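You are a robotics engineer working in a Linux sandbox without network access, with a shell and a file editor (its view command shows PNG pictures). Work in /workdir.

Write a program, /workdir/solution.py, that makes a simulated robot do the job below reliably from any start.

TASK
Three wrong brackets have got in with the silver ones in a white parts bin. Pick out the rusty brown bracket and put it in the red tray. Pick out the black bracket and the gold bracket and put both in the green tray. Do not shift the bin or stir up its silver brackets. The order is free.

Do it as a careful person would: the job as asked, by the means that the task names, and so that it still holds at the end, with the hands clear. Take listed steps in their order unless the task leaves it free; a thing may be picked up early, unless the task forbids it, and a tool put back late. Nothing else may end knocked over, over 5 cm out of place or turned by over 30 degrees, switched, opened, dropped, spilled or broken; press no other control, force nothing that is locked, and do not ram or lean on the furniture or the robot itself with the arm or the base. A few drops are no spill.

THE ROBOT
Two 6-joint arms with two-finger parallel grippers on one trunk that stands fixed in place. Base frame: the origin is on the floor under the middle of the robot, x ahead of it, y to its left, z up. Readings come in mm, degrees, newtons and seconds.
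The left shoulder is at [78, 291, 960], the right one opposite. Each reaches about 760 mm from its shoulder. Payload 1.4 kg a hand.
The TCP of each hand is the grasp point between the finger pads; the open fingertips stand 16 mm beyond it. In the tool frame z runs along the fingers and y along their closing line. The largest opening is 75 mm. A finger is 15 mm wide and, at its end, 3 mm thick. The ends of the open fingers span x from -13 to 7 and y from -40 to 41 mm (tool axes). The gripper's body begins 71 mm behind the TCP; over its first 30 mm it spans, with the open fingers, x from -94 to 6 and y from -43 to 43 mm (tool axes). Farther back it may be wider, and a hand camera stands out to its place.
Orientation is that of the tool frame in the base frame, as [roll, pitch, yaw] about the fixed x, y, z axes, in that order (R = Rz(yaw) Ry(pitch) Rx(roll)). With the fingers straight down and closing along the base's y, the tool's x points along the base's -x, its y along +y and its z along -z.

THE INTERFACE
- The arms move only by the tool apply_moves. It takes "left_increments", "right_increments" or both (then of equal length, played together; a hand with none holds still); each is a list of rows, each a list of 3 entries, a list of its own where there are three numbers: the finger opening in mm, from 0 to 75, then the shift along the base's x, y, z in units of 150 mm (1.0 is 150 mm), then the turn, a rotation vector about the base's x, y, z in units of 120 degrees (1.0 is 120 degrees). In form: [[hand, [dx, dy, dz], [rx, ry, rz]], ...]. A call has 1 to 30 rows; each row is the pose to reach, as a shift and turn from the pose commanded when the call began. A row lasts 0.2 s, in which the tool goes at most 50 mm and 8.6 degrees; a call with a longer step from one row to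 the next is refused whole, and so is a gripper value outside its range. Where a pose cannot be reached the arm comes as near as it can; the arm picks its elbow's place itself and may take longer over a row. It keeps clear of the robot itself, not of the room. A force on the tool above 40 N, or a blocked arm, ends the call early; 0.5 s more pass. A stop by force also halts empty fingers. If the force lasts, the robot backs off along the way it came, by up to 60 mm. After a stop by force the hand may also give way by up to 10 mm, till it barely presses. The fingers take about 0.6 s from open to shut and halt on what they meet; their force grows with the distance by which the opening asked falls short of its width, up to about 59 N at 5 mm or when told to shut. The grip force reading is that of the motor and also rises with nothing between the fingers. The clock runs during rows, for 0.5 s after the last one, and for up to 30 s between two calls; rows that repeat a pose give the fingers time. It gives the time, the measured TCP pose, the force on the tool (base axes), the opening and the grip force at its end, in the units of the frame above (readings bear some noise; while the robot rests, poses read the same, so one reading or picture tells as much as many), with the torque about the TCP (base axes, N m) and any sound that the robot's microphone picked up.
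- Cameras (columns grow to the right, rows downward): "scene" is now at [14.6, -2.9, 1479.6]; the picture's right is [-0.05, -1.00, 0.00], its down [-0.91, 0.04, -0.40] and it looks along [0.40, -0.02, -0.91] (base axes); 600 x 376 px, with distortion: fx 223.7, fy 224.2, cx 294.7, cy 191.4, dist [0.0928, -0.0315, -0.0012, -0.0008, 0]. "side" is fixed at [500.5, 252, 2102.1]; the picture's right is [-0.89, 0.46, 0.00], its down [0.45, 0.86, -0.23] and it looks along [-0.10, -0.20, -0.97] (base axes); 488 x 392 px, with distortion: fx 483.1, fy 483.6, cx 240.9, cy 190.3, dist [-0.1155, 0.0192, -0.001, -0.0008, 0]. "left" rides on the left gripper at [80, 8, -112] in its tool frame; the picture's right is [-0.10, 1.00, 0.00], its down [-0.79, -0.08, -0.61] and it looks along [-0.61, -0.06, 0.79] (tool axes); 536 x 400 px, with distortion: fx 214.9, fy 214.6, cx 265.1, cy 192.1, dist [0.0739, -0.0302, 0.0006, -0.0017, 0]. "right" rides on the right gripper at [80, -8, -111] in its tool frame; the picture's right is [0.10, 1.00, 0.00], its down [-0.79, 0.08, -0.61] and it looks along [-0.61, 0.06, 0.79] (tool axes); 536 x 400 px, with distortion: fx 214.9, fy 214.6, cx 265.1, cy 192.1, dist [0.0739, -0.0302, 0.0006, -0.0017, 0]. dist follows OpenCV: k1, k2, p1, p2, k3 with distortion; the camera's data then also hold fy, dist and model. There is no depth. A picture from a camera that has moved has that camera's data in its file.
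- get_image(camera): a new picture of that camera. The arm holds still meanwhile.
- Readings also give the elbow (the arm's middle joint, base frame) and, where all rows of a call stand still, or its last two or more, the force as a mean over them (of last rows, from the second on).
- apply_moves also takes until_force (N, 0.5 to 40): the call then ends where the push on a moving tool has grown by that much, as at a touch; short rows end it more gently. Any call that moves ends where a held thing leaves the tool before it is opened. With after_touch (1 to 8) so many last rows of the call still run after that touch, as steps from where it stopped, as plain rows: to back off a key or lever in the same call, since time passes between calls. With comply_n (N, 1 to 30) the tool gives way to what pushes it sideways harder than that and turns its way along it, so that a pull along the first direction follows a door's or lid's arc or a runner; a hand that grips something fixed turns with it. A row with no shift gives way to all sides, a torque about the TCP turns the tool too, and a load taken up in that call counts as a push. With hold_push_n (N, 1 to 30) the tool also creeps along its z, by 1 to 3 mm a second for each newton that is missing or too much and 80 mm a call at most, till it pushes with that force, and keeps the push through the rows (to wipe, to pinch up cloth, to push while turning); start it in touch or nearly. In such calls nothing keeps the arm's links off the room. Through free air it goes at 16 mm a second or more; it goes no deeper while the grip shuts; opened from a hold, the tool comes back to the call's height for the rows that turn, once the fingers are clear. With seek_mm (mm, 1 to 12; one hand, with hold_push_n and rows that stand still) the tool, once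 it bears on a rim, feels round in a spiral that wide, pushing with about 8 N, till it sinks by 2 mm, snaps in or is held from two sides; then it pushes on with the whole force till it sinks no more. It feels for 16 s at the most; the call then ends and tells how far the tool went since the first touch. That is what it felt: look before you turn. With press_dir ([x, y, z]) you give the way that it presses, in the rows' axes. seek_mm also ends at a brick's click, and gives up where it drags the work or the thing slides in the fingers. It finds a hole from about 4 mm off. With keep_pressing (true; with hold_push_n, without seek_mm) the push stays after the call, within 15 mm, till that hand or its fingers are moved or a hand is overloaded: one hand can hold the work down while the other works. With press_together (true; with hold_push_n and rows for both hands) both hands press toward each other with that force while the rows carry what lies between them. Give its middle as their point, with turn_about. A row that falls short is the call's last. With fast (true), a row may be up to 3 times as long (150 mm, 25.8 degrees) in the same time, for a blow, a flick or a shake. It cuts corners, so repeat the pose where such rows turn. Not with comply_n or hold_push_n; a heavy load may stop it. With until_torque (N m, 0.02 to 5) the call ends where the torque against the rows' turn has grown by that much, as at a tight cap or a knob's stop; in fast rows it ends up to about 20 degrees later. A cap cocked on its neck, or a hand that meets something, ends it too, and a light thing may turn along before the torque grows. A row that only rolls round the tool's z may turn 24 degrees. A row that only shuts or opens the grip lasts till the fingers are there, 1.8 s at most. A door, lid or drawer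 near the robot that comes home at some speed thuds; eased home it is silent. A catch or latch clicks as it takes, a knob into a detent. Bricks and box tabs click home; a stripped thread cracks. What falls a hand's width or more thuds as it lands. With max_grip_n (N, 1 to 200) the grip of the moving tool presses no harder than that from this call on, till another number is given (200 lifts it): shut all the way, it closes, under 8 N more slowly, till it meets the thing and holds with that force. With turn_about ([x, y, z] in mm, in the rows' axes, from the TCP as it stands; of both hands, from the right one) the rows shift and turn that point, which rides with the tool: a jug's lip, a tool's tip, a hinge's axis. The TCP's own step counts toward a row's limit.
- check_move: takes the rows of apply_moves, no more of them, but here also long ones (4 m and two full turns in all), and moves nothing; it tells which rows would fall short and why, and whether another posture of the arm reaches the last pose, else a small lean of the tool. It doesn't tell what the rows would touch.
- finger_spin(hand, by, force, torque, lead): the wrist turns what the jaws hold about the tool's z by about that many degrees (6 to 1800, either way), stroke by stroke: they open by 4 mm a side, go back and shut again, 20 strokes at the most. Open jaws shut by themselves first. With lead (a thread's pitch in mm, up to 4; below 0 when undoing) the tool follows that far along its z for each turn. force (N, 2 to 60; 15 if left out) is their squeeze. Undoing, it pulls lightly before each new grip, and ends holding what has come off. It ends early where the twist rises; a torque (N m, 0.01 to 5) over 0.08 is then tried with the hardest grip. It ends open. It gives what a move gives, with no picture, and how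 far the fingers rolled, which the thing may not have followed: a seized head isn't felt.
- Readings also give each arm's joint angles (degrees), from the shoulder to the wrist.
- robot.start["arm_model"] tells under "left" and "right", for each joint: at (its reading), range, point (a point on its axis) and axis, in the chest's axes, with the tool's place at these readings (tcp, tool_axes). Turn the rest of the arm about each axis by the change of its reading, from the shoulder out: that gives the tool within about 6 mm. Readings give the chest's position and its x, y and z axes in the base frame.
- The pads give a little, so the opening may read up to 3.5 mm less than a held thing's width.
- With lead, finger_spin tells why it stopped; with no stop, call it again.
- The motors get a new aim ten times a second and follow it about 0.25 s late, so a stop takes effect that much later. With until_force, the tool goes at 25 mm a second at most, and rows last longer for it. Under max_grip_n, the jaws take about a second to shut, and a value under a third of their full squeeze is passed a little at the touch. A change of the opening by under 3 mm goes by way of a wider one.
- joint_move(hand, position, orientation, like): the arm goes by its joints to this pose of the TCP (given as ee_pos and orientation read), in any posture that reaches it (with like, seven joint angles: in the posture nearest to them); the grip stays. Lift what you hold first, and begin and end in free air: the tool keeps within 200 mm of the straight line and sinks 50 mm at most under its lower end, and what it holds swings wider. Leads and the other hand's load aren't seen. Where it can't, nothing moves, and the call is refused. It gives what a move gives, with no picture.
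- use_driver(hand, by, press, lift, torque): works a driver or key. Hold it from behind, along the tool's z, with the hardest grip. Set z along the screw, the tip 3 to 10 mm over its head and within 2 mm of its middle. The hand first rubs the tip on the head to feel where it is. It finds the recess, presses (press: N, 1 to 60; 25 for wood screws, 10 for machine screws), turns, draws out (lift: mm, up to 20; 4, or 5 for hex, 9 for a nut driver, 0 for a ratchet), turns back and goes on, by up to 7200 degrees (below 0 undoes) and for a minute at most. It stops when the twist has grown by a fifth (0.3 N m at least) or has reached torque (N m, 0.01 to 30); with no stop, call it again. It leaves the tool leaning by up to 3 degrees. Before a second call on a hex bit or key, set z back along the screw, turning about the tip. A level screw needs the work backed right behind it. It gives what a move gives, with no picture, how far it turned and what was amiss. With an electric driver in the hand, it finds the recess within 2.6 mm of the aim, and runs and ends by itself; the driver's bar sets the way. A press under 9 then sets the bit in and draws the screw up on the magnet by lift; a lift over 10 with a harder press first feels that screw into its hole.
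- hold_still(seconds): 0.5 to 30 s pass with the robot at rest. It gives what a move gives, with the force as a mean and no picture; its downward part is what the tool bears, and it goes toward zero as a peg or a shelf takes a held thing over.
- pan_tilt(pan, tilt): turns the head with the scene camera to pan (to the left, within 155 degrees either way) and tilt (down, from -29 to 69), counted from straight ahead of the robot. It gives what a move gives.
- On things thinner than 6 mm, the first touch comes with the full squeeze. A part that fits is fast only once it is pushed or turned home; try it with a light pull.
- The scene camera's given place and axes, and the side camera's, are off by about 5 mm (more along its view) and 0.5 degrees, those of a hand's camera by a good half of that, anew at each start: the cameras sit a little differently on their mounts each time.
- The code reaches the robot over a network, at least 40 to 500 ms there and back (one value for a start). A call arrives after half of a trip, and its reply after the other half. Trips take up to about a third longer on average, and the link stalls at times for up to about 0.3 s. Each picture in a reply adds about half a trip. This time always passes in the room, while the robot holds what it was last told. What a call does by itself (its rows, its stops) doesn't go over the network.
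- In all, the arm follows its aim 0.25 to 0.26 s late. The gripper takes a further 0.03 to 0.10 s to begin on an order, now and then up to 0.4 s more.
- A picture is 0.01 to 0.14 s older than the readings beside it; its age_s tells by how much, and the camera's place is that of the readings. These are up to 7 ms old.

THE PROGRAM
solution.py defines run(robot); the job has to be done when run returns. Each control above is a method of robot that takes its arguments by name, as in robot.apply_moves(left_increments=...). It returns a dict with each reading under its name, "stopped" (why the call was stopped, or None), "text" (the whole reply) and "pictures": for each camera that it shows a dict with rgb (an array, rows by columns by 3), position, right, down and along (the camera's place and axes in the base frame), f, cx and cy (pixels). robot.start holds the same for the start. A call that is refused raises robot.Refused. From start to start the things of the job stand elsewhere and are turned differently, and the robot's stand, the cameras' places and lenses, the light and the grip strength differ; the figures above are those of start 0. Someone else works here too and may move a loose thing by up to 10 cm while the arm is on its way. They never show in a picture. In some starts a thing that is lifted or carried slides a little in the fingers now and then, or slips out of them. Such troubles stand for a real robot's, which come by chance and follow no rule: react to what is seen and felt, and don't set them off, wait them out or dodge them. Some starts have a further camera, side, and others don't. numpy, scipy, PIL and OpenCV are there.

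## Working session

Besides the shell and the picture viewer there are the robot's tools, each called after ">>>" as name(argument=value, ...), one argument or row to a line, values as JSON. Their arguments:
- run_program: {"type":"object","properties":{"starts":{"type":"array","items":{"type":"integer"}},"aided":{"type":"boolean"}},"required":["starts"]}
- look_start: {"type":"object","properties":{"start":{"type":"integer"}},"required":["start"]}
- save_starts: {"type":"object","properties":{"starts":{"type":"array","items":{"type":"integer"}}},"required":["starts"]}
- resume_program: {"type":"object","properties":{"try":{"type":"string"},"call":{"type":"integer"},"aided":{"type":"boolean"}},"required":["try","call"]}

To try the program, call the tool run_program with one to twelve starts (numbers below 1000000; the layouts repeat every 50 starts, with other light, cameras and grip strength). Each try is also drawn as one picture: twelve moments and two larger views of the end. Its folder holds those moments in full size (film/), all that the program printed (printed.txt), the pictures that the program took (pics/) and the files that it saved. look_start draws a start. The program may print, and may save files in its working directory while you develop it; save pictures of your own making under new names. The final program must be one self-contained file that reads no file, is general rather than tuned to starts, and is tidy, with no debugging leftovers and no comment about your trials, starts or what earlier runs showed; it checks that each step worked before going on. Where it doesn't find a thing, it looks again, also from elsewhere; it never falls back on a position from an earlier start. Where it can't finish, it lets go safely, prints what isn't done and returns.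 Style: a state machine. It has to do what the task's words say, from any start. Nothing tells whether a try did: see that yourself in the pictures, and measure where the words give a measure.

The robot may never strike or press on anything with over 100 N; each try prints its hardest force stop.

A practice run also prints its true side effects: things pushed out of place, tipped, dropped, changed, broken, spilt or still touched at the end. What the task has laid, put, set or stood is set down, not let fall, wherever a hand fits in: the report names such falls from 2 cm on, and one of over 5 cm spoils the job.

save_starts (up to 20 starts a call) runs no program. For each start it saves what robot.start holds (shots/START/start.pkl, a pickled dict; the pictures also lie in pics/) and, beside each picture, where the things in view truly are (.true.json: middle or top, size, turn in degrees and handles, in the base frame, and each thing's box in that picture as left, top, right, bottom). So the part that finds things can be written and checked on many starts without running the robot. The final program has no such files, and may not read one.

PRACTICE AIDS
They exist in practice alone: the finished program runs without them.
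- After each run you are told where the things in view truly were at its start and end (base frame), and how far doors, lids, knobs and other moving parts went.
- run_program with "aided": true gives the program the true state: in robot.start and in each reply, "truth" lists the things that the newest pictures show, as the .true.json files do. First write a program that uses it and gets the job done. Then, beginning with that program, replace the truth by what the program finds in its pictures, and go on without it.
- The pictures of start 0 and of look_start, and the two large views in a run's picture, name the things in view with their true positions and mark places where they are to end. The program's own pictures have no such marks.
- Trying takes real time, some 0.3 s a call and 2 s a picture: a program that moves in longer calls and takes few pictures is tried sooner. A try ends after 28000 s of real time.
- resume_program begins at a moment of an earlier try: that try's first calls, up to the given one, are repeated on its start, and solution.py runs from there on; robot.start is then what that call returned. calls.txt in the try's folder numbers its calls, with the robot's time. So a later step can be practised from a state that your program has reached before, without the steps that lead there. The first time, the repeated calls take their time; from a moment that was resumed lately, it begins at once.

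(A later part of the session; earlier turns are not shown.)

>>> run_program(
  starts=[300,301,302,303,304,305,306,307,308,309,310,311],
  aided=false,
)

```text
start 300: the program ran to its end; ended at 159 s after 87 calls; force stops 0; side effects: none; picture: runs/043_start300/film.png
truly, at the start (base frame, mm): black bracket middle [426.0, 20.0, 824.0], turned 0.0 degrees; pass tray middle [391.0, 257.0, 794.0], turned 125.0 degrees; yellow zinc bracket middle [426.0, -7.0, 824.0], turned 0.0 degrees; rusty bracket middle [426.0, 47.0, 824.0], turned 0.0 degrees; reject tray middle [428.0, -223.0, 794.0], turned 8.0 degrees; steel bracket middle [474.0, 57.0, 824.0], turned -179.0 degrees; steel bracket middle [478.0, 41.0, 824.0], turned 177.0 degrees; white parts bin middle [450.0, 20.0, 813.0], turned -90.0 degrees; steel bracket middle [467.0, 12.0, 824.0], turned 117.0 degrees; steel bracket middle [475.0, 12.0, 827.0], turned 165.0 degrees; steel bracket middle [485.0, 26.0, 826.0], turned -93.0 degrees; steel bracket middle [473.0, -2.0, 829.0], turned 153.0 degrees; steel bracket middle [492.0, 3.0, 831.0], turned 85.0 degrees; steel bracket middle [474.0, -19.0, 826.0], turned -13.0 degrees; steel bracket middle [621.0, 274.0, 784.0], turned -26.0 degrees; steel bracket middle [621.0, 340.0, 783.0], turned 8.0 degrees
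truly, at the end (base frame, mm): black bracket middle [404.0, 241.0, 788.0], turned 35.0 degrees; pass tray middle [391.0, 257.0, 794.0], turned 125.0 degrees; yellow zinc bracket middle [379.0, 276.0, 788.0], turned 43.0 degrees; rusty bracket middle [429.0, -223.0, 788.0], turned 10.0 degrees; reject tray middle [428.0, -223.0, 794.0], turned 8.0 degrees; steel bracket middle [474.0, 57.0, 824.0], turned -179.0 degrees; steel bracket middle [621.0, 340.0, 783.0], turned 8.0 degrees; steel bracket middle [621.0, 274.0, 784.0], turned -26.0 degrees; steel bracket middle [478.0, 41.0, 824.0], turned 177.0 degrees; steel bracket middle [474.0, -19.0, 826.0], turned -13.0 degrees; white parts bin middle [450.0, 20.0, 813.0], turned -90.0 degrees; steel bracket middle [485.0, 26.0, 826.0], turned -93.0 degrees; steel bracket middle [473.0, -2.0, 829.0], turned 153.0 degrees; pocket tray middle [632.0, 480.0, 784.0], turned -90.0 degrees; steel bracket middle [472.0, 0.0, 829.0], turned 153.0 degrees; steel bracket middle [467.0, 11.0, 824.0], turned 118.0 degrees
truly, parts that move: lamp button slides from 0 (shut) to 2 (open) mm: -0 at the start, -0 to -0 on the way, -0 at the end

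start 301: the program ran to its end; ended at 184 s after 89 calls; force stops 0; side effects: none; picture: runs/043_start301/film.png
truly, at the start (base frame, mm): black bracket middle [426.0, 70.0, 824.0], turned 0.0 degrees; pass tray middle [466.0, 313.0, 794.0], turned -46.0 degrees; yellow zinc bracket middle [426.0, 43.0, 824.0], turned 0.0 degrees; rusty bracket middle [426.0, 97.0, 824.0], turned 0.0 degrees; reject tray middle [511.0, -165.0, 794.0], turned 83.0 degrees; steel bracket middle [474.0, 107.0, 824.0], turned -179.0 degrees; steel bracket middle [478.0, 91.0, 824.0], turned 177.0 degrees; white parts bin middle [450.0, 70.0, 813.0], turned -90.0 degrees; steel bracket middle [467.0, 62.0, 824.0], turned 117.0 degrees; steel bracket middle [485.0, 76.0, 826.0], turned -93.0 degrees; steel bracket middle [475.0, 62.0, 827.0], turned 165.0 degrees; steel bracket middle [472.0, 51.0, 829.0], turned 153.0 degrees; steel bracket middle [474.0, 31.0, 826.0], turned -13.0 degrees; steel bracket middle [473.0, 48.0, 829.0], turned 153.0 degrees; steel bracket middle [477.0, 32.0, 824.0], turned -11.0 degrees; steel bracket middle [492.0, 53.0, 831.0], turned 85.0 degrees
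truly, at the end (base frame, mm): black bracket middle [449.0, 331.0, 788.0], turned 48.0 degrees; pass tray middle [463.0, 318.0, 794.0], turned -46.0 degrees; yellow zinc bracket middle [479.0, 302.0, 788.0], turned 43.0 degrees; rusty bracket middle [510.0, -166.0, 788.0], turned 16.0 degrees; reject tray middle [511.0, -165.0, 794.0], turned 83.0 degrees; steel bracket middle [474.0, 107.0, 824.0], turned -179.0 degrees; steel bracket middle [478.0, 91.0, 824.0], turned 177.0 degrees; steel bracket middle [621.0, 390.0, 783.0], turned 8.0 degrees; steel bracket middle [621.0, 324.0, 784.0], turned -26.0 degrees; steel bracket middle [485.0, 76.0, 826.0], turned -93.0 degrees; white parts bin middle [450.0, 70.0, 813.0], turned -90.0 degrees; steel bracket middle [467.0, 62.0, 824.0], turned 118.0 degrees; steel bracket middle [475.0, 62.0, 827.0], turned 165.0 degrees; steel bracket middle [472.0, 51.0, 829.0], turned 153.0 degrees; steel bracket middle [473.0, 48.0, 829.0], turned 153.0 degrees; steel bracket middle [492.0, 53.0, 831.0], turned 86.0 degrees
truly, parts that move: lamp button slides from 0 (shut) to 2 (open) mm: -0 at the start, -0 to -0 on the way, -0 at the end

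start 302: the program ran to its end; ended at 179 s after 82 calls; force stops 0; side effects: none; picture: runs/043_start302/film.png
truly, at the start (base frame, mm): black bracket middle [476.0, -30.0, 824.0], turned 0.0 degrees; pass tray middle [529.0, 153.0, 794.0], turned 12.0 degrees; yellow zinc bracket middle [476.0, -57.0, 824.0], turned 0.0 degrees; rusty bracket middle [476.0, -3.0, 824.0], turned 0.0 degrees; reject tray middle [491.0, -188.0, 794.0], turned 51.0 degrees; steel bracket middle [524.0, -69.0, 826.0], turned -13.0 degrees; steel bracket middle [523.0, -52.0, 829.0], turned 153.0 degrees; steel bracket middle [522.0, -49.0, 829.0], turned 153.0 degrees; steel bracket middle [517.0, -38.0, 824.0], turned 117.0 degrees; white parts bin middle [500.0, -30.0, 813.0], turned -90.0 degrees; steel bracket middle [525.0, -38.0, 827.0], turned 165.0 degrees; steel bracket middle [542.0, -47.0, 831.0], turned 85.0 degrees; steel bracket middle [535.0, -24.0, 826.0], turned -93.0 degrees; steel bracket middle [528.0, -9.0, 824.0], turned 177.0 degrees; steel bracket middle [524.0, 7.0, 824.0], turned -179.0 degrees
truly, at the end (base frame, mm): black bracket middle [549.0, 157.0, 788.0], turned -76.0 degrees; pass tray middle [529.0, 153.0, 794.0], turned 12.0 degrees; yellow zinc bracket middle [511.0, 143.0, 789.0], turned -79.0 degrees; rusty bracket middle [496.0, -186.0, 789.0], turned 7.0 degrees; reject tray middle [491.0, -188.0, 794.0], turned 51.0 degrees; steel bracket middle [524.0, -69.0, 826.0], turned -13.0 degrees; steel bracket middle [671.0, 290.0, 783.0], turned 8.0 degrees; steel bracket middle [524.0, 7.0, 824.0], turned -179.0 degrees; steel bracket middle [523.0, -52.0, 829.0], turned 153.0 degrees; steel bracket middle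 [522.0, -49.0, 829.0], turned 153.0 degrees

start 303: the program ran to its end; ended at 155 s after 79 calls; force stops 0; side effects: none; picture: runs/043_start303/film.png
truly, at the start (base frame, mm): black bracket middle [426.0, 70.0, 824.0], turned 0.0 degrees; pass tray middle [439.0, 355.0, 794.0], turned 162.0 degrees; yellow zinc bracket middle [426.0, 43.0, 824.0], turned 0.0 degrees; rusty bracket middle [426.0, 97.0, 824.0], turned 0.0 degrees; reject tray middle [390.0, -174.0, 794.0], turned 156.0 degrees; steel bracket middle [474.0, 107.0, 824.0], turned -179.0 degrees; steel bracket middle [478.0, 91.0, 824.0], turned 177.0 degrees; white parts bin middle [450.0, 70.0, 813.0], turned -90.0 degrees; steel bracket middle [467.0, 62.0, 824.0], turned 117.0 degrees; steel bracket middle [475.0, 62.0, 827.0], turned 165.0 degrees; steel bracket middle [474.0, 31.0, 826.0], turned -13.0 degrees; steel bracket middle [472.0, 51.0, 829.0], turned 153.0 degrees; steel bracket middle [485.0, 76.0, 826.0], turned -93.0 degrees; steel bracket middle [473.0, 48.0, 829.0], turned 153.0 degrees; steel bracket middle [477.0, 32.0, 824.0], turned -11.0 degrees; steel bracket middle [492.0, 53.0, 831.0], turned 85.0 degrees
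truly, at the end (base frame, mm): black bracket middle [420.0, 362.0, 788.0], turned 83.0 degrees; pass tray middle [439.0, 355.0, 794.0], turned 162.0 degrees; yellow zinc bracket middle [460.0, 347.0, 788.0], turned 65.0 degrees; rusty bracket middle [393.0, -174.0, 788.0], turned 16.0 degrees; reject tray middle [390.0, -174.0, 794.0], turned 156.0 degrees; steel bracket middle [474.0, 107.0, 824.0], turned -179.0 degrees; steel bracket middle [478.0, 91.0, 824.0], turned 177.0 degrees; white parts bin middle [450.0, 70.0, 813.0], turned -90.0 degrees; steel bracket middle [485.0, 76.0, 826.0], turned -93.0 degrees; steel bracket middle [621.0, 390.0, 783.0], turned 8.0 degrees; steel bracket middle [621.0, 324.0, 784.0], turned -26.0 degrees; steel bracket middle [467.0, 62.0, 824.0], turned 118.0 degrees; steel bracket middle [475.0, 62.0, 827.0], turned 165.0 degrees; steel bracket middle [472.0, 51.0, 829.0], turned 153.0 degrees; steel bracket middle [473.0, 48.0, 829.0], turned 153.0 degrees; steel bracket middle [492.0, 53.0, 831.0], turned 86.0 degrees
truly, parts that move: lamp button slides from 0 (shut) to 2 (open) mm: -0 at the start, -0 to -0 on the way, -0 at the end

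start 304: the program ran to its end; ended at 165 s after 84 calls; force stops 0; side effects: none; picture: runs/043_start304/film.png
truly, at the start (base frame, mm): black bracket middle [426.0, 20.0, 824.0], turned 0.0 degrees; pass tray middle [379.0, 201.0, 794.0], turned -144.0 degrees; yellow zinc bracket middle [426.0, -7.0, 824.0], turned 0.0 degrees; rusty bracket middle [426.0, 47.0, 824.0], turned 0.0 degrees; reject tray middle [479.0, -135.0, 794.0], turned -129.0 degrees; steel bracket middle [474.0, -19.0, 826.0], turned -13.0 degrees; steel bracket middle [473.0, -2.0, 829.0], turned 153.0 degrees; steel bracket middle [472.0, 1.0, 829.0], turned 153.0 degrees; steel bracket middle [477.0, -18.0, 824.0], turned -11.0 degrees; steel bracket middle [467.0, 12.0, 824.0], turned 117.0 degrees; white parts bin middle [450.0, 20.0, 813.0], turned -90.0 degrees; steel bracket middle [475.0, 12.0, 827.0], turned 165.0 degrees; steel bracket middle [492.0, 3.0, 831.0], turned 85.0 degrees; steel bracket middle [485.0, 26.0, 826.0], turned -93.0 degrees; steel bracket middle [478.0, 41.0, 824.0], turned 177.0 degrees; steel bracket middle [474.0, 57.0, 824.0], turned -179.0 degrees
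truly, at the end (base frame, mm): black bracket middle [365.0, 188.0, 789.0], turned -51.0 degrees; pass tray middle [379.0, 201.0, 794.0], turned -144.0 degrees; yellow zinc bracket middle [396.0, 212.0, 788.0], turned -45.0 degrees; rusty bracket middle [481.0, -134.0, 788.0], turned 25.0 degrees; reject tray middle [479.0, -135.0, 794.0], turned -129.0 degrees; steel bracket middle [474.0, 57.0, 824.0], turned -179.0 degrees; steel bracket middle [474.0, -19.0, 826.0], turned -13.0 degrees; steel bracket middle [477.0, -18.0, 824.0], turned -11.0 degrees; steel bracket middle [621.0, 340.0, 783.0], turned 8.0 degrees; steel bracket middle [473.0, -2.0, 829.0], turned 153.0 degrees; steel bracket middle [478.0, 41.0, 824.0], turned 177.0 degrees; steel bracket middle [621.0, 274.0, 784.0], turned -26.0 degrees; steel bracket middle [472.0, 1.0, 829.0], turned 153.0 degrees; steel bracket middle [467.0, 12.0, 824.0], turned 118.0 degrees; steel bracket middle [492.0, 3.0, 831.0], turned 86.0 degrees; steel bracket middle [475.0, 12.0, 827.0], turned 165.0 degrees

start 305: the program ran to its end; ended at 196 s after 88 calls; force stops 0; side effects: none; picture: runs/043_start305/film.png
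truly, at the start (base frame, mm): black bracket middle [526.0, 20.0, 824.0], turned 0.0 degrees; pass tray middle [642.0, 174.0, 794.0], turned -35.0 degrees; yellow zinc bracket middle [526.0, -7.0, 824.0], turned 0.0 degrees; rusty bracket middle [526.0, 47.0, 824.0], turned 0.0 degrees; reject tray middle [448.0, -213.0, 794.0], turned -150.0 degrees; steel bracket middle [574.0, 57.0, 824.0], turned -179.0 degrees; white parts bin middle [550.0, 20.0, 813.0], turned -90.0 degrees; steel bracket middle [578.0, 41.0, 824.0], turned 177.0 degrees; steel bracket middle [567.0, 12.0, 824.0], turned 117.0 degrees; steel bracket middle [575.0, 12.0, 827.0], turned 165.0 degrees; steel bracket middle [572.0, 1.0, 829.0], turned 153.0 degrees; steel bracket middle [573.0, -2.0, 829.0], turned 153.0 degrees; steel bracket middle [585.0, 26.0, 826.0], turned -93.0 degrees; steel bracket middle [574.0, -19.0, 826.0], turned -13.0 degrees; steel bracket middle [577.0, -18.0, 824.0], turned -11.0 degrees; steel bracket middle [592.0, 3.0, 831.0], turned 85.0 degrees
truly, at the end (base frame, mm): black bracket middle [664.0, 160.0, 788.0], turned -15.0 degrees; pass tray middle [642.0, 174.0, 794.0], turned -35.0 degrees; yellow zinc bracket middle [627.0, 186.0, 788.0], turned 3.0 degrees; rusty bracket middle [448.0, -213.0, 788.0], turned 25.0 degrees; reject tray middle [448.0, -213.0, 794.0], turned -150.0 degrees

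start 306: the program ran to its end; ended at 191 s after 84 calls; force stops 0; side effects: none; picture: runs/043_start306/film.png
truly, at the start (base frame, mm): black bracket middle [426.0, 20.0, 824.0], turned 0.0 degrees; pass tray middle [470.0, 308.0, 794.0], turned 102.0 degrees; yellow zinc bracket middle [426.0, -7.0, 824.0], turned 0.0 degrees; rusty bracket middle [426.0, 47.0, 824.0], turned 0.0 degrees; reject tray middle [437.0, -139.0, 794.0], turned -73.0 degrees; steel bracket middle [474.0, 57.0, 824.0], turned -179.0 degrees; steel bracket middle [478.0, 41.0, 824.0], turned 177.0 degrees; white parts bin middle [450.0, 20.0, 813.0], turned -90.0 degrees; steel bracket middle [467.0, 12.0, 824.0], turned 117.0 degrees; steel bracket middle [475.0, 12.0, 827.0], turned 165.0 degrees; steel bracket middle [485.0, 26.0, 826.0], turned -93.0 degrees; steel bracket middle [472.0, 1.0, 829.0], turned 153.0 degrees; steel bracket middle [473.0, -2.0, 829.0], turned 153.0 degrees; steel bracket middle [492.0, 3.0, 831.0], turned 85.0 degrees; steel bracket middle [474.0, -19.0, 826.0], turned -13.0 degrees; steel bracket middle [621.0, 274.0, 784.0], turned -26.0 degrees
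truly, at the end (base frame, mm): black bracket middle [475.0, 288.0, 788.0], turned 12.0 degrees; pass tray middle [470.0, 308.0, 794.0], turned 102.0 degrees; yellow zinc bracket middle [469.0, 330.0, 788.0], turned 18.0 degrees; rusty bracket middle [441.0, -140.0, 788.0], turned 24.0 degrees; reject tray middle [437.0, -139.0, 794.0], turned -73.0 degrees; steel bracket middle [474.0, 57.0, 824.0], turned -179.0 degrees; steel bracket middle [474.0, -19.0, 826.0], turned -13.0 degrees; steel bracket middle [621.0, 340.0, 783.0], turned 8.0 degrees; steel bracket middle [478.0, 41.0, 824.0], turned 177.0 degrees; steel bracket middle [473.0, -2.0, 829.0], turned 153.0 degrees; steel bracket middle [472.0, 1.0, 829.0], turned 153.0 degrees; steel bracket middle [621.0, 274.0, 784.0], turned -26.0 degrees; steel bracket middle [467.0, 12.0, 824.0], turned 118.0 degrees; steel bracket middle [492.0, 3.0, 831.0], turned 86.0 degrees; white parts bin middle [450.0, 20.0, 813.0], turned -90.0 degrees; steel bracket middle [475.0, 12.0, 827.0], turned 165.0 degrees

start 307: the program ran to its end; ended at 158 s after 80 calls; force stops 0; side effects: none; picture: runs/043_start307/film.png
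truly, at the start (base frame, mm): black bracket middle [476.0, 20.0, 824.0], turned 0.0 degrees; pass tray middle [494.0, 182.0, 794.0], turned -174.0 degrees; yellow zinc bracket middle [476.0, -7.0, 824.0], turned 0.0 degrees; rusty bracket middle [476.0, 47.0, 824.0], turned 0.0 degrees; reject tray middle [461.0, -119.0, 794.0], turned -101.0 degrees; steel bracket middle [524.0, -19.0, 826.0], turned -13.0 degrees; steel bracket middle [527.0, -18.0, 824.0], turned -11.0 degrees; steel bracket middle [523.0, -2.0, 829.0], turned 153.0 degrees; steel bracket middle [522.0, 1.0, 829.0], turned 153.0 degrees; steel bracket middle [517.0, 12.0, 824.0], turned 117.0 degrees; white parts bin middle [500.0, 20.0, 813.0], turned -90.0 degrees; steel bracket middle [525.0, 12.0, 827.0], turned 165.0 degrees; steel bracket middle [524.0, 57.0, 824.0], turned -179.0 degrees; steel bracket middle [542.0, 3.0, 831.0], turned 85.0 degrees; steel bracket middle [528.0, 41.0, 824.0], turned 177.0 degrees; steel bracket middle [535.0, 26.0, 826.0], turned -93.0 degrees
truly, at the end (base frame, mm): black bracket middle [474.0, 179.0, 788.0], turned -90.0 degrees; pass tray middle [494.0, 182.0, 794.0], turned -174.0 degrees; yellow zinc bracket middle [515.0, 184.0, 788.0], turned -73.0 degrees; rusty bracket middle [464.0, -117.0, 789.0], turned 23.0 degrees; reject tray middle [461.0, -119.0, 794.0], turned -101.0 degrees; steel bracket middle [524.0, 57.0, 824.0], turned -179.0 degrees; steel bracket middle [528.0, 41.0, 824.0], turned 177.0 degrees; steel bracket middle [524.0, -19.0, 826.0], turned -13.0 degrees

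start 308: the program ran to its end; ended at 226 s after 93 calls; force stops 0; side effects: none; picture: runs/043_start308/film.png
truly, at the start (base frame, mm): black bracket middle [526.0, 20.0, 824.0], turned 0.0 degrees; pass tray middle [471.0, 257.0, 794.0], turned 136.0 degrees; yellow zinc bracket middle [526.0, -7.0, 824.0], turned 0.0 degrees; rusty bracket middle [526.0, 47.0, 824.0], turned 0.0 degrees; reject tray middle [474.0, -217.0, 794.0], turned -113.0 degrees; steel bracket middle [574.0, 57.0, 824.0], turned -179.0 degrees; white parts bin middle [550.0, 20.0, 813.0], turned -90.0 degrees; steel bracket middle [574.0, -19.0, 826.0], turned -13.0 degrees; steel bracket middle [578.0, 41.0, 824.0], turned 177.0 degrees; steel bracket middle [572.0, 1.0, 829.0], turned 153.0 degrees; steel bracket middle [567.0, 12.0, 824.0], turned 117.0 degrees; steel bracket middle [575.0, 12.0, 827.0], turned 165.0 degrees; steel bracket middle [585.0, 26.0, 826.0], turned -93.0 degrees; steel bracket middle [592.0, 3.0, 831.0], turned 85.0 degrees
truly, at the end (base frame, mm): black bracket middle [458.0, 272.0, 788.0], turned 57.0 degrees; pass tray middle [471.0, 257.0, 794.0], turned 136.0 degrees; yellow zinc bracket middle [487.0, 244.0, 788.0], turned 40.0 degrees; rusty bracket middle [472.0, -216.0, 788.0], turned -18.0 degrees; reject tray middle [474.0, -217.0, 794.0], turned -113.0 degrees

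start 309: the program ran to its end; ended at 164 s after 81 calls; force stops 0; side effects: none; picture: runs/043_start309/film.png
truly, at the start (base frame, mm): black bracket middle [426.0, 70.0, 824.0], turned 0.0 degrees; pass tray middle [474.0, 277.0, 794.0], turned -167.0 degrees; yellow zinc bracket middle [426.0, 43.0, 824.0], turned 0.0 degrees; rusty bracket middle [426.0, 97.0, 824.0], turned 0.0 degrees; reject tray middle [517.0, -186.0, 794.0], turned 112.0 degrees; steel bracket middle [474.0, 107.0, 824.0], turned -179.0 degrees; steel bracket middle [478.0, 91.0, 824.0], turned 177.0 degrees; white parts bin middle [450.0, 70.0, 813.0], turned -90.0 degrees; steel bracket middle [485.0, 76.0, 826.0], turned -93.0 degrees; steel bracket middle [475.0, 62.0, 827.0], turned 165.0 degrees; steel bracket middle [472.0, 51.0, 829.0], turned 153.0 degrees; steel bracket middle [473.0, 48.0, 829.0], turned 153.0 degrees; steel bracket middle [474.0, 31.0, 826.0], turned -13.0 degrees; steel bracket middle [492.0, 53.0, 831.0], turned 85.0 degrees; steel bracket middle [621.0, 324.0, 784.0], turned -26.0 degrees; steel bracket middle [621.0, 390.0, 783.0], turned 8.0 degrees
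truly, at the end (base frame, mm): black bracket middle [494.0, 281.0, 788.0], turned -77.0 degrees; pass tray middle [474.0, 277.0, 794.0], turned -167.0 degrees; yellow zinc bracket middle [454.0, 273.0, 788.0], turned -77.0 degrees; rusty bracket middle [517.0, -186.0, 788.0], turned 13.0 degrees; reject tray middle [517.0, -186.0, 794.0], turned 112.0 degrees; steel bracket middle [474.0, 107.0, 824.0], turned -179.0 degrees; steel bracket middle [478.0, 91.0, 824.0], turned 177.0 degrees; steel bracket middle [621.0, 390.0, 783.0], turned 8.0 degrees; white parts bin middle [450.0, 70.0, 813.0], turned -90.0 degrees; steel bracket middle [485.0, 76.0, 826.0], turned -93.0 degrees; steel bracket middle [621.0, 324.0, 784.0], turned -26.0 degrees; steel bracket middle [467.0, 62.0, 824.0], turned 118.0 degrees; steel bracket middle [475.0, 62.0, 827.0], turned 165.0 degrees; steel bracket middle [472.0, 50.0, 829.0], turned 153.0 degrees; steel bracket middle [473.0, 48.0, 829.0], turned 153.0 degrees; steel bracket middle [492.0, 53.0, 831.0], turned 86.0 degrees
truly, parts that move: lamp button slides from 0 (shut) to 2 (open) mm: -0 at the start, -0 to -0 on the way, -0 at the end

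start 310: the program ran to its end; ended at 186 s after 89 calls; force stops 0; side effects: none; picture: runs/043_start310/film.png
truly, at the start (base frame, mm): black bracket middle [526.0, 20.0, 824.0], turned 0.0 degrees; pass tray middle [536.0, 272.0, 794.0], turned 178.0 degrees; yellow zinc bracket middle [526.0, -7.0, 824.0], turned 0.0 degrees; rusty bracket middle [526.0, 47.0, 824.0], turned 0.0 degrees; reject tray middle [466.0, -232.0, 794.0], turned 113.0 degrees; steel bracket middle [574.0, -19.0, 826.0], turned -13.0 degrees; steel bracket middle [573.0, -2.0, 829.0], turned 153.0 degrees; steel bracket middle [577.0, -18.0, 824.0], turned -11.0 degrees; steel bracket middle [572.0, 1.0, 829.0], turned 153.0 degrees; steel bracket middle [567.0, 12.0, 824.0], turned 117.0 degrees; white parts bin middle [550.0, 20.0, 813.0], turned -90.0 degrees; steel bracket middle [575.0, 12.0, 827.0], turned 165.0 degrees; steel bracket middle [592.0, 3.0, 831.0], turned 85.0 degrees; steel bracket middle [585.0, 26.0, 826.0], turned -93.0 degrees; steel bracket middle [578.0, 41.0, 824.0], turned 177.0 degrees; steel bracket middle [574.0, 57.0, 824.0], turned -179.0 degrees
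truly, at the end (base frame, mm): black bracket middle [517.0, 273.0, 788.0], turned -1.0 degrees; pass tray middle [536.0, 272.0, 794.0], turned 178.0 degrees; yellow zinc bracket middle [556.0, 272.0, 788.0], turned 74.0 degrees; rusty bracket middle [466.0, -232.0, 788.0], turned 9.0 degrees; reject tray middle [466.0, -232.0, 794.0], turned 113.0 degrees

start 311: the program ran to its end; ended at 163 s after 85 calls; force stops 0; side effects: none; picture: runs/043_start311/film.png
truly, at the start (base frame, mm): black bracket middle [426.0, 20.0, 824.0], turned 0.0 degrees; pass tray middle [473.0, 290.0, 794.0], turned 110.0 degrees; yellow zinc bracket middle [426.0, -7.0, 824.0], turned 0.0 degrees; rusty bracket middle [426.0, 47.0, 824.0], turned 0.0 degrees; reject tray middle [495.0, -135.0, 794.0], turned -76.0 degrees; steel bracket middle [474.0, -19.0, 826.0], turned -13.0 degrees; steel bracket middle [472.0, 1.0, 829.0], turned 153.0 degrees; steel bracket middle [473.0, -2.0, 829.0], turned 153.0 degrees; steel bracket middle [467.0, 12.0, 824.0], turned 117.0 degrees; steel bracket middle [477.0, -18.0, 824.0], turned -11.0 degrees; white parts bin middle [450.0, 20.0, 813.0], turned -90.0 degrees; steel bracket middle [474.0, 57.0, 824.0], turned -179.0 degrees; steel bracket middle [475.0, 12.0, 827.0], turned 165.0 degrees; steel bracket middle [492.0, 3.0, 831.0], turned 85.0 degrees; steel bracket middle [478.0, 41.0, 824.0], turned 177.0 degrees; steel bracket middle [485.0, 26.0, 826.0], turned -93.0 degrees
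truly, at the end (base frame, mm): black bracket middle [466.0, 309.0, 788.0], turned 29.0 degrees; pass tray middle [473.0, 290.0, 794.0], turned 110.0 degrees; yellow zinc bracket middle [482.0, 271.0, 788.0], turned 9.0 degrees; rusty bracket middle [495.0, -134.0, 788.0], turned 19.0 degrees; reject tray middle [495.0, -135.0, 794.0], turned -76.0 degrees; steel bracket middle [474.0, 57.0, 824.0], turned -179.0 degrees; steel bracket middle [621.0, 340.0, 783.0], turned 8.0 degrees; steel bracket middle [478.0, 41.0, 824.0], turned 177.0 degrees; steel bracket middle [474.0, -19.0, 826.0], turned -13.0 degrees; steel bracket middle [621.0, 274.0, 784.0], turned -26.0 degrees; steel bracket middle [477.0, -18.0, 824.0], turned -11.0 degrees; steel bracket middle [473.0, -2.0, 829.0], turned 153.0 degrees; white parts bin middle [450.0, 20.0, 813.0], turned -90.0 degrees; steel bracket middle [485.0, 26.0, 826.0], turned -93.0 degrees; steel bracket middle [472.0, 1.0, 829.0], turned 153.0 degrees; steel bracket middle [467.0, 12.0, 824.0], turned 118.0 degrees
```

```bash
cd /workdir; cp solution.py final_43.py.txt; for d in runs/043_*; do echo "$d: $(cat $d/printed.txt)"; done; ls runs/043_start301 runs/043_start301/pics | head -80; cat runs/043_start301/calls.txt | cut -c1-150 | head -100
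```

```text
runs/043_start300: 
runs/043_start301: 
runs/043_start302: 
runs/043_start303: 
runs/043_start304: 
runs/043_start305: 
runs/043_start306: 
runs/043_start307: 
runs/043_start308: 
runs/043_start309: 
runs/043_start310: 
runs/043_start311: 
runs/043_start301:
calls.txt
film
film.png
pics
printed.txt
solution.py

runs/043_start301/pics:
000_left.json
000_left.png
000_right.json
000_right.png
000_scene.json
000_scene.png
000_side.json
000_side.png
005_scene.json
005_scene.png
009_right.json
009_right.png
012_right.json
012_right.png
014_right.json
014_right.png
018_right.json
018_right.png
020_right.json
020_right.png
023_right.json
023_right.png
025_right.json
025_right.png
027_right.json
027_right.png
034_right.json
034_right.png
038_right.json
038_right.png
043_right.json
043_right.png
049_left.json
049_left.png
052_left.json
052_left.png
055_left.json
055_left.png
057_left.json
057_left.png
060_left.json
060_left.png
062_left.json
062_left.png
065_left.json
065_left.png
071_left.json
071_left.png
073_left.json
073_left.png
077_left.json
077_left.png
082_left.json
082_left.png
084_left.json
084_left.png
087_left.json
087_left.png
089_left.json
089_left.png
091_left.json
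091_left.png
097_left.json
097_left.png
100_left.json
100_left.png
103_left.json
103_left.png
108_left.json
108_left.png
112_right.json
1 2.8 s apply_moves
2 6.3 s apply_moves
3 7.6 s pan_tilt
4 7.8 s get_image
5 10.2 s apply_moves
6 15.5 s apply_moves
7 15.7 s get_image
8 21.6 s apply_moves
9 21.8 s get_image
10 26.5 s apply_moves
11 26.8 s get_image
12 35.3 s apply_moves
13 35.5 s get_image
14 39.2 s apply_moves
15 39.4 s get_image
16 41.4 s apply_moves
17 41.6 s get_image
18 44.1 s apply_moves
19 44.3 s get_image
20 46.4 s apply_moves
21 46.6 s get_image
22 49.0 s apply_moves
23 51.2 s apply_moves
24 55.8 s apply_moves
25 57.1 s apply_moves
26 57.3 s get_image
27 59.6 s apply_moves
28 61.1 s apply_moves
29 61.3 s get_image
30 63.2 s apply_moves
31 66.0 s apply_moves
32 68.4 s apply_moves
33 68.6 s get_image
34 73.9 s apply_moves
35 75.8 s apply_moves
36 80.3 s apply_moves
37 80.5 s get_image
38 86.3 s apply_moves
39 86.5 s get_image
40 91.9 s apply_moves
41 92.1 s get_image
42 96.9 s apply_moves
43 97.1 s get_image
44 100.2 s apply_moves
45 100.4 s get_image
46 102.0 s apply_moves
47 102.2 s get_image
48 103.7 s apply_moves
49 103.9 s get_image
50 105.8 s apply_moves
51 108.1 s apply_moves
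52 112.2 s apply_moves
53 113.6 s apply_moves
54 113.8 s get_image
55 115.6 s apply_moves
56 115.8 s get_image
57 118.1 s apply_moves
58 119.6 s apply_moves
59 119.8 s get_image
60 121.5 s apply_moves
61 124.5 s apply_moves
62 128.0 s apply_moves
63 128.2 s get_image
64 133.2 s apply_moves
65 133.4 s get_image
66 138.1 s apply_moves
67 138.3 s get_image
68 141.7 s apply_moves
69 141.9 s get_image
70 143.6 s apply_moves
71 143.8 s get_image
72 145.7 s apply_moves
73 147.9 s apply_moves
74 152.1 s apply_moves
75 153.4 s apply_moves
76 153.6 s get_image
77 155.4 s apply_moves
78 155.7 s get_image
79 157.9 s apply_moves
80 159.5 s apply_moves
81 159.7 s get_image
82 161.4 s apply_moves
83 164.3 s apply_moves
84 168.0 s apply_moves
85 168.2 s get_image
86 173.8 s apply_moves
87 178.3 s apply_moves
88 178.5 s get_image
89 184.4 s apply_moves
```

View /workdir/runs/043_start301/film.png

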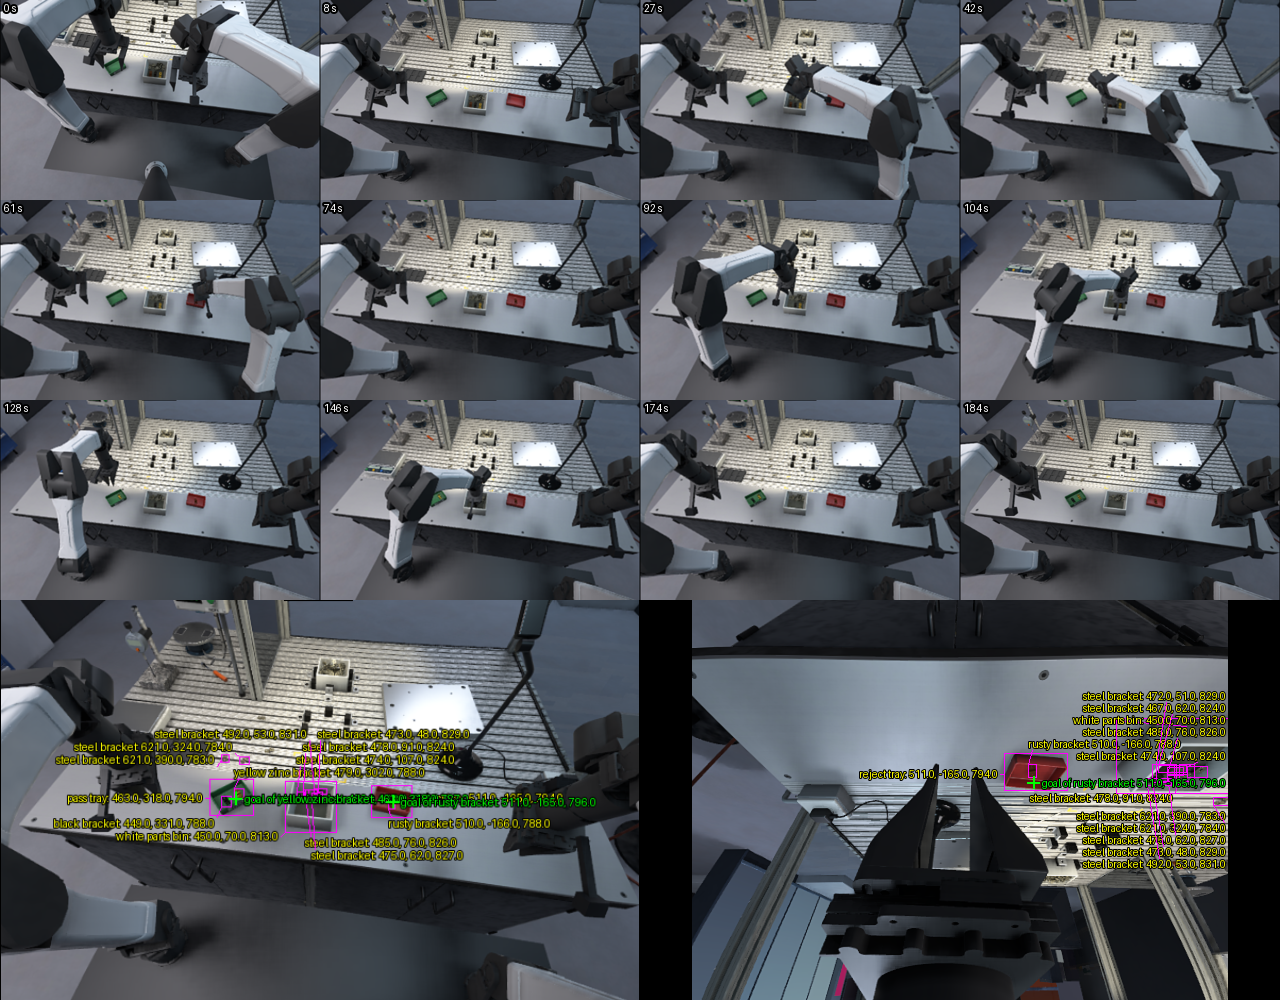

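```bash
cd /workdir; cat src/z_dev.py; ./build.sh dev
```

```text
# ================================================================= development harness
import pickle, traceback, time
np.set_printoptions(precision=1, suppress=True, linewidth=200, floatmode="fixed")
LOG, TRUTH, JOB = [], {}, []
OUT = open("trace.txt", "w")


def say(*a):
    print(*a, file=OUT, flush=True)


class Proxy:
    def __init__(self, robot):
        self.robot, self.start, self.Refused = robot, robot.start, robot.Refused
        LOG.append(dict(call="start", r=self.start)); self.note(self.start)

    def note(self, r):
        for t in r.get("truth") or []:
            if t["name"] != "steel bracket" and t["centre"][0] < 900: TRUTH[t["name"]] = t

    def __getattr__(self, name):
        def call(**kw):
            if FAULT: kw = FAULT(self, name, kw) or kw
            try:
                r = getattr(self.robot, name)(**kw)
            except self.Refused as e:
                say("  !! refused", name, e); print("refused", name, e); raise
            LOG.append(dict(call=name, kw=kw, r=r)); self.note(r)
            if r.get("stopped") or any("reach" in k for k in r):
                say("  !!", len(LOG) - 1, name, r.get("stopped"), [(k, r[k]) for k in r if "reach" in k], r["text"][:1200] if r.get("stopped") else ""); print("!!", len(LOG) - 1, str(r.get("stopped"))[:90])
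            for k in r:
                if "sound" in k: say("  sound", len(LOG) - 1, r[k])
            return r
        return call


STATES = []
def _wrap_state(name):
    f = getattr(Job, name)
    def g(self):
        clock = [e["r"]["clock"] for e in LOG if "clock" in e["r"]][-1]
        say(f"[{len(LOG)} t={clock}] {name} {self.bracket and self.bracket.colour} {self.arm and self.arm.side} w={self.arm and self.arm.width}")
        STATES.append(name)
        return f(self)
    setattr(Job, name, g)


for _n in ("survey", "choose", "scout", "locate", "approach", "confirm", "grasp", "deliver", "set_down", "put_back", "recover", "back_off", "give_up", "finish"):
    _wrap_state(_n)

_measure = Job.measure
def _m(self, view, name):
    before = self.places.get(name)
    ok = _measure(self, view, name)
    LOG[-1].setdefault("seen", []).append(dict(name=name if name in SHAPES else None, ok=ok, side=self.arm.side, view_pose=view.pose.copy(), frame=self.places.get(name), covered=np.packbits(view.covered),
        mount=self.arm.mount, tool=self.arm.pose, offset=self.arm.offset.copy(), width=self.arm.width, colour=self.bracket.colour, load=self.arm.load, truth=dict(TRUTH), places=dict(self.places), before=before))
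    if ok and before is not None:
        q = fit_container(view, name, self.places[name], 1, False)[1]
        LOG[-1]["seen"][-1]["q"] = q
        say(f"    {len(LOG)-1} {name} q={q:.2f} moved", difference(self.places[name], before)[[0, 1, 5]], "offset", self.arm.offset, "tool", self.arm.pose[:3, 3])
    elif not ok: say(f"    {len(LOG)-1} {name} NOT MEASURED")
    return ok
Job.measure = _m

_matches = Ground.matches
def _mt(self, colour):
    found = list(_matches(self, colour))
    say(f"      {colour} in {self.name}:", [(round(float(m[0])), round(float(m[1]), 2), m[2][:3, 3].round(1).tolist(), round(heading(m[2][:3, 0])), round(float(m[2][2, 2]), 1)) for m in found if m[1] > 0.05])
    LOG[-1].setdefault("found", []).append((colour, self.name, found))
    return found
Ground.matches = _mt

_ground = Ground.__init__
def _g(self, view, name, patch, places, radius=95):
    LOG[-1]["ground"] = (name, places.get(name, patch), dict(places), radius)
    _ground(self, view, name, patch, places, radius)
Ground.__init__ = _g

_move = Arm.move
def _mv(self, *targets, **kw):
    _move(self, *targets, **kw)
    say(f"      {len(LOG)-1} move {self.side} to", targets[-1][:3, 3], "err", difference(self.pose, targets[-1]), "trail", (self.command - self.joints).round(2).tolist())
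Arm.move = _mv

_steer = Job.steer
def _st(self, ground, goal, height, tol):
    ok = _steer(self, ground, goal, height, tol)
    say("    steer", ground, height, bool((ok < tol).all()), difference(self.arm.pose, raised(self.frame(ground) @ goal, height)))
    return ok
Job.steer = _st


def run(robot):
    try:
        job = Job(Proxy(robot)); JOB.append(job); job.run()
    except Exception:
        print(traceback.format_exc()[-900:]); say(traceback.format_exc())
    print(len(LOG), "calls;", {n: STATES.count(n) for n in ("survey", "approach", "grasp", "deliver", "put_back", "recover", "back_off") if STATES.count(n)})
    pickle.dump(LOG, open("log.pkl", "wb"))


FAULT = None
1482 solution.py
```

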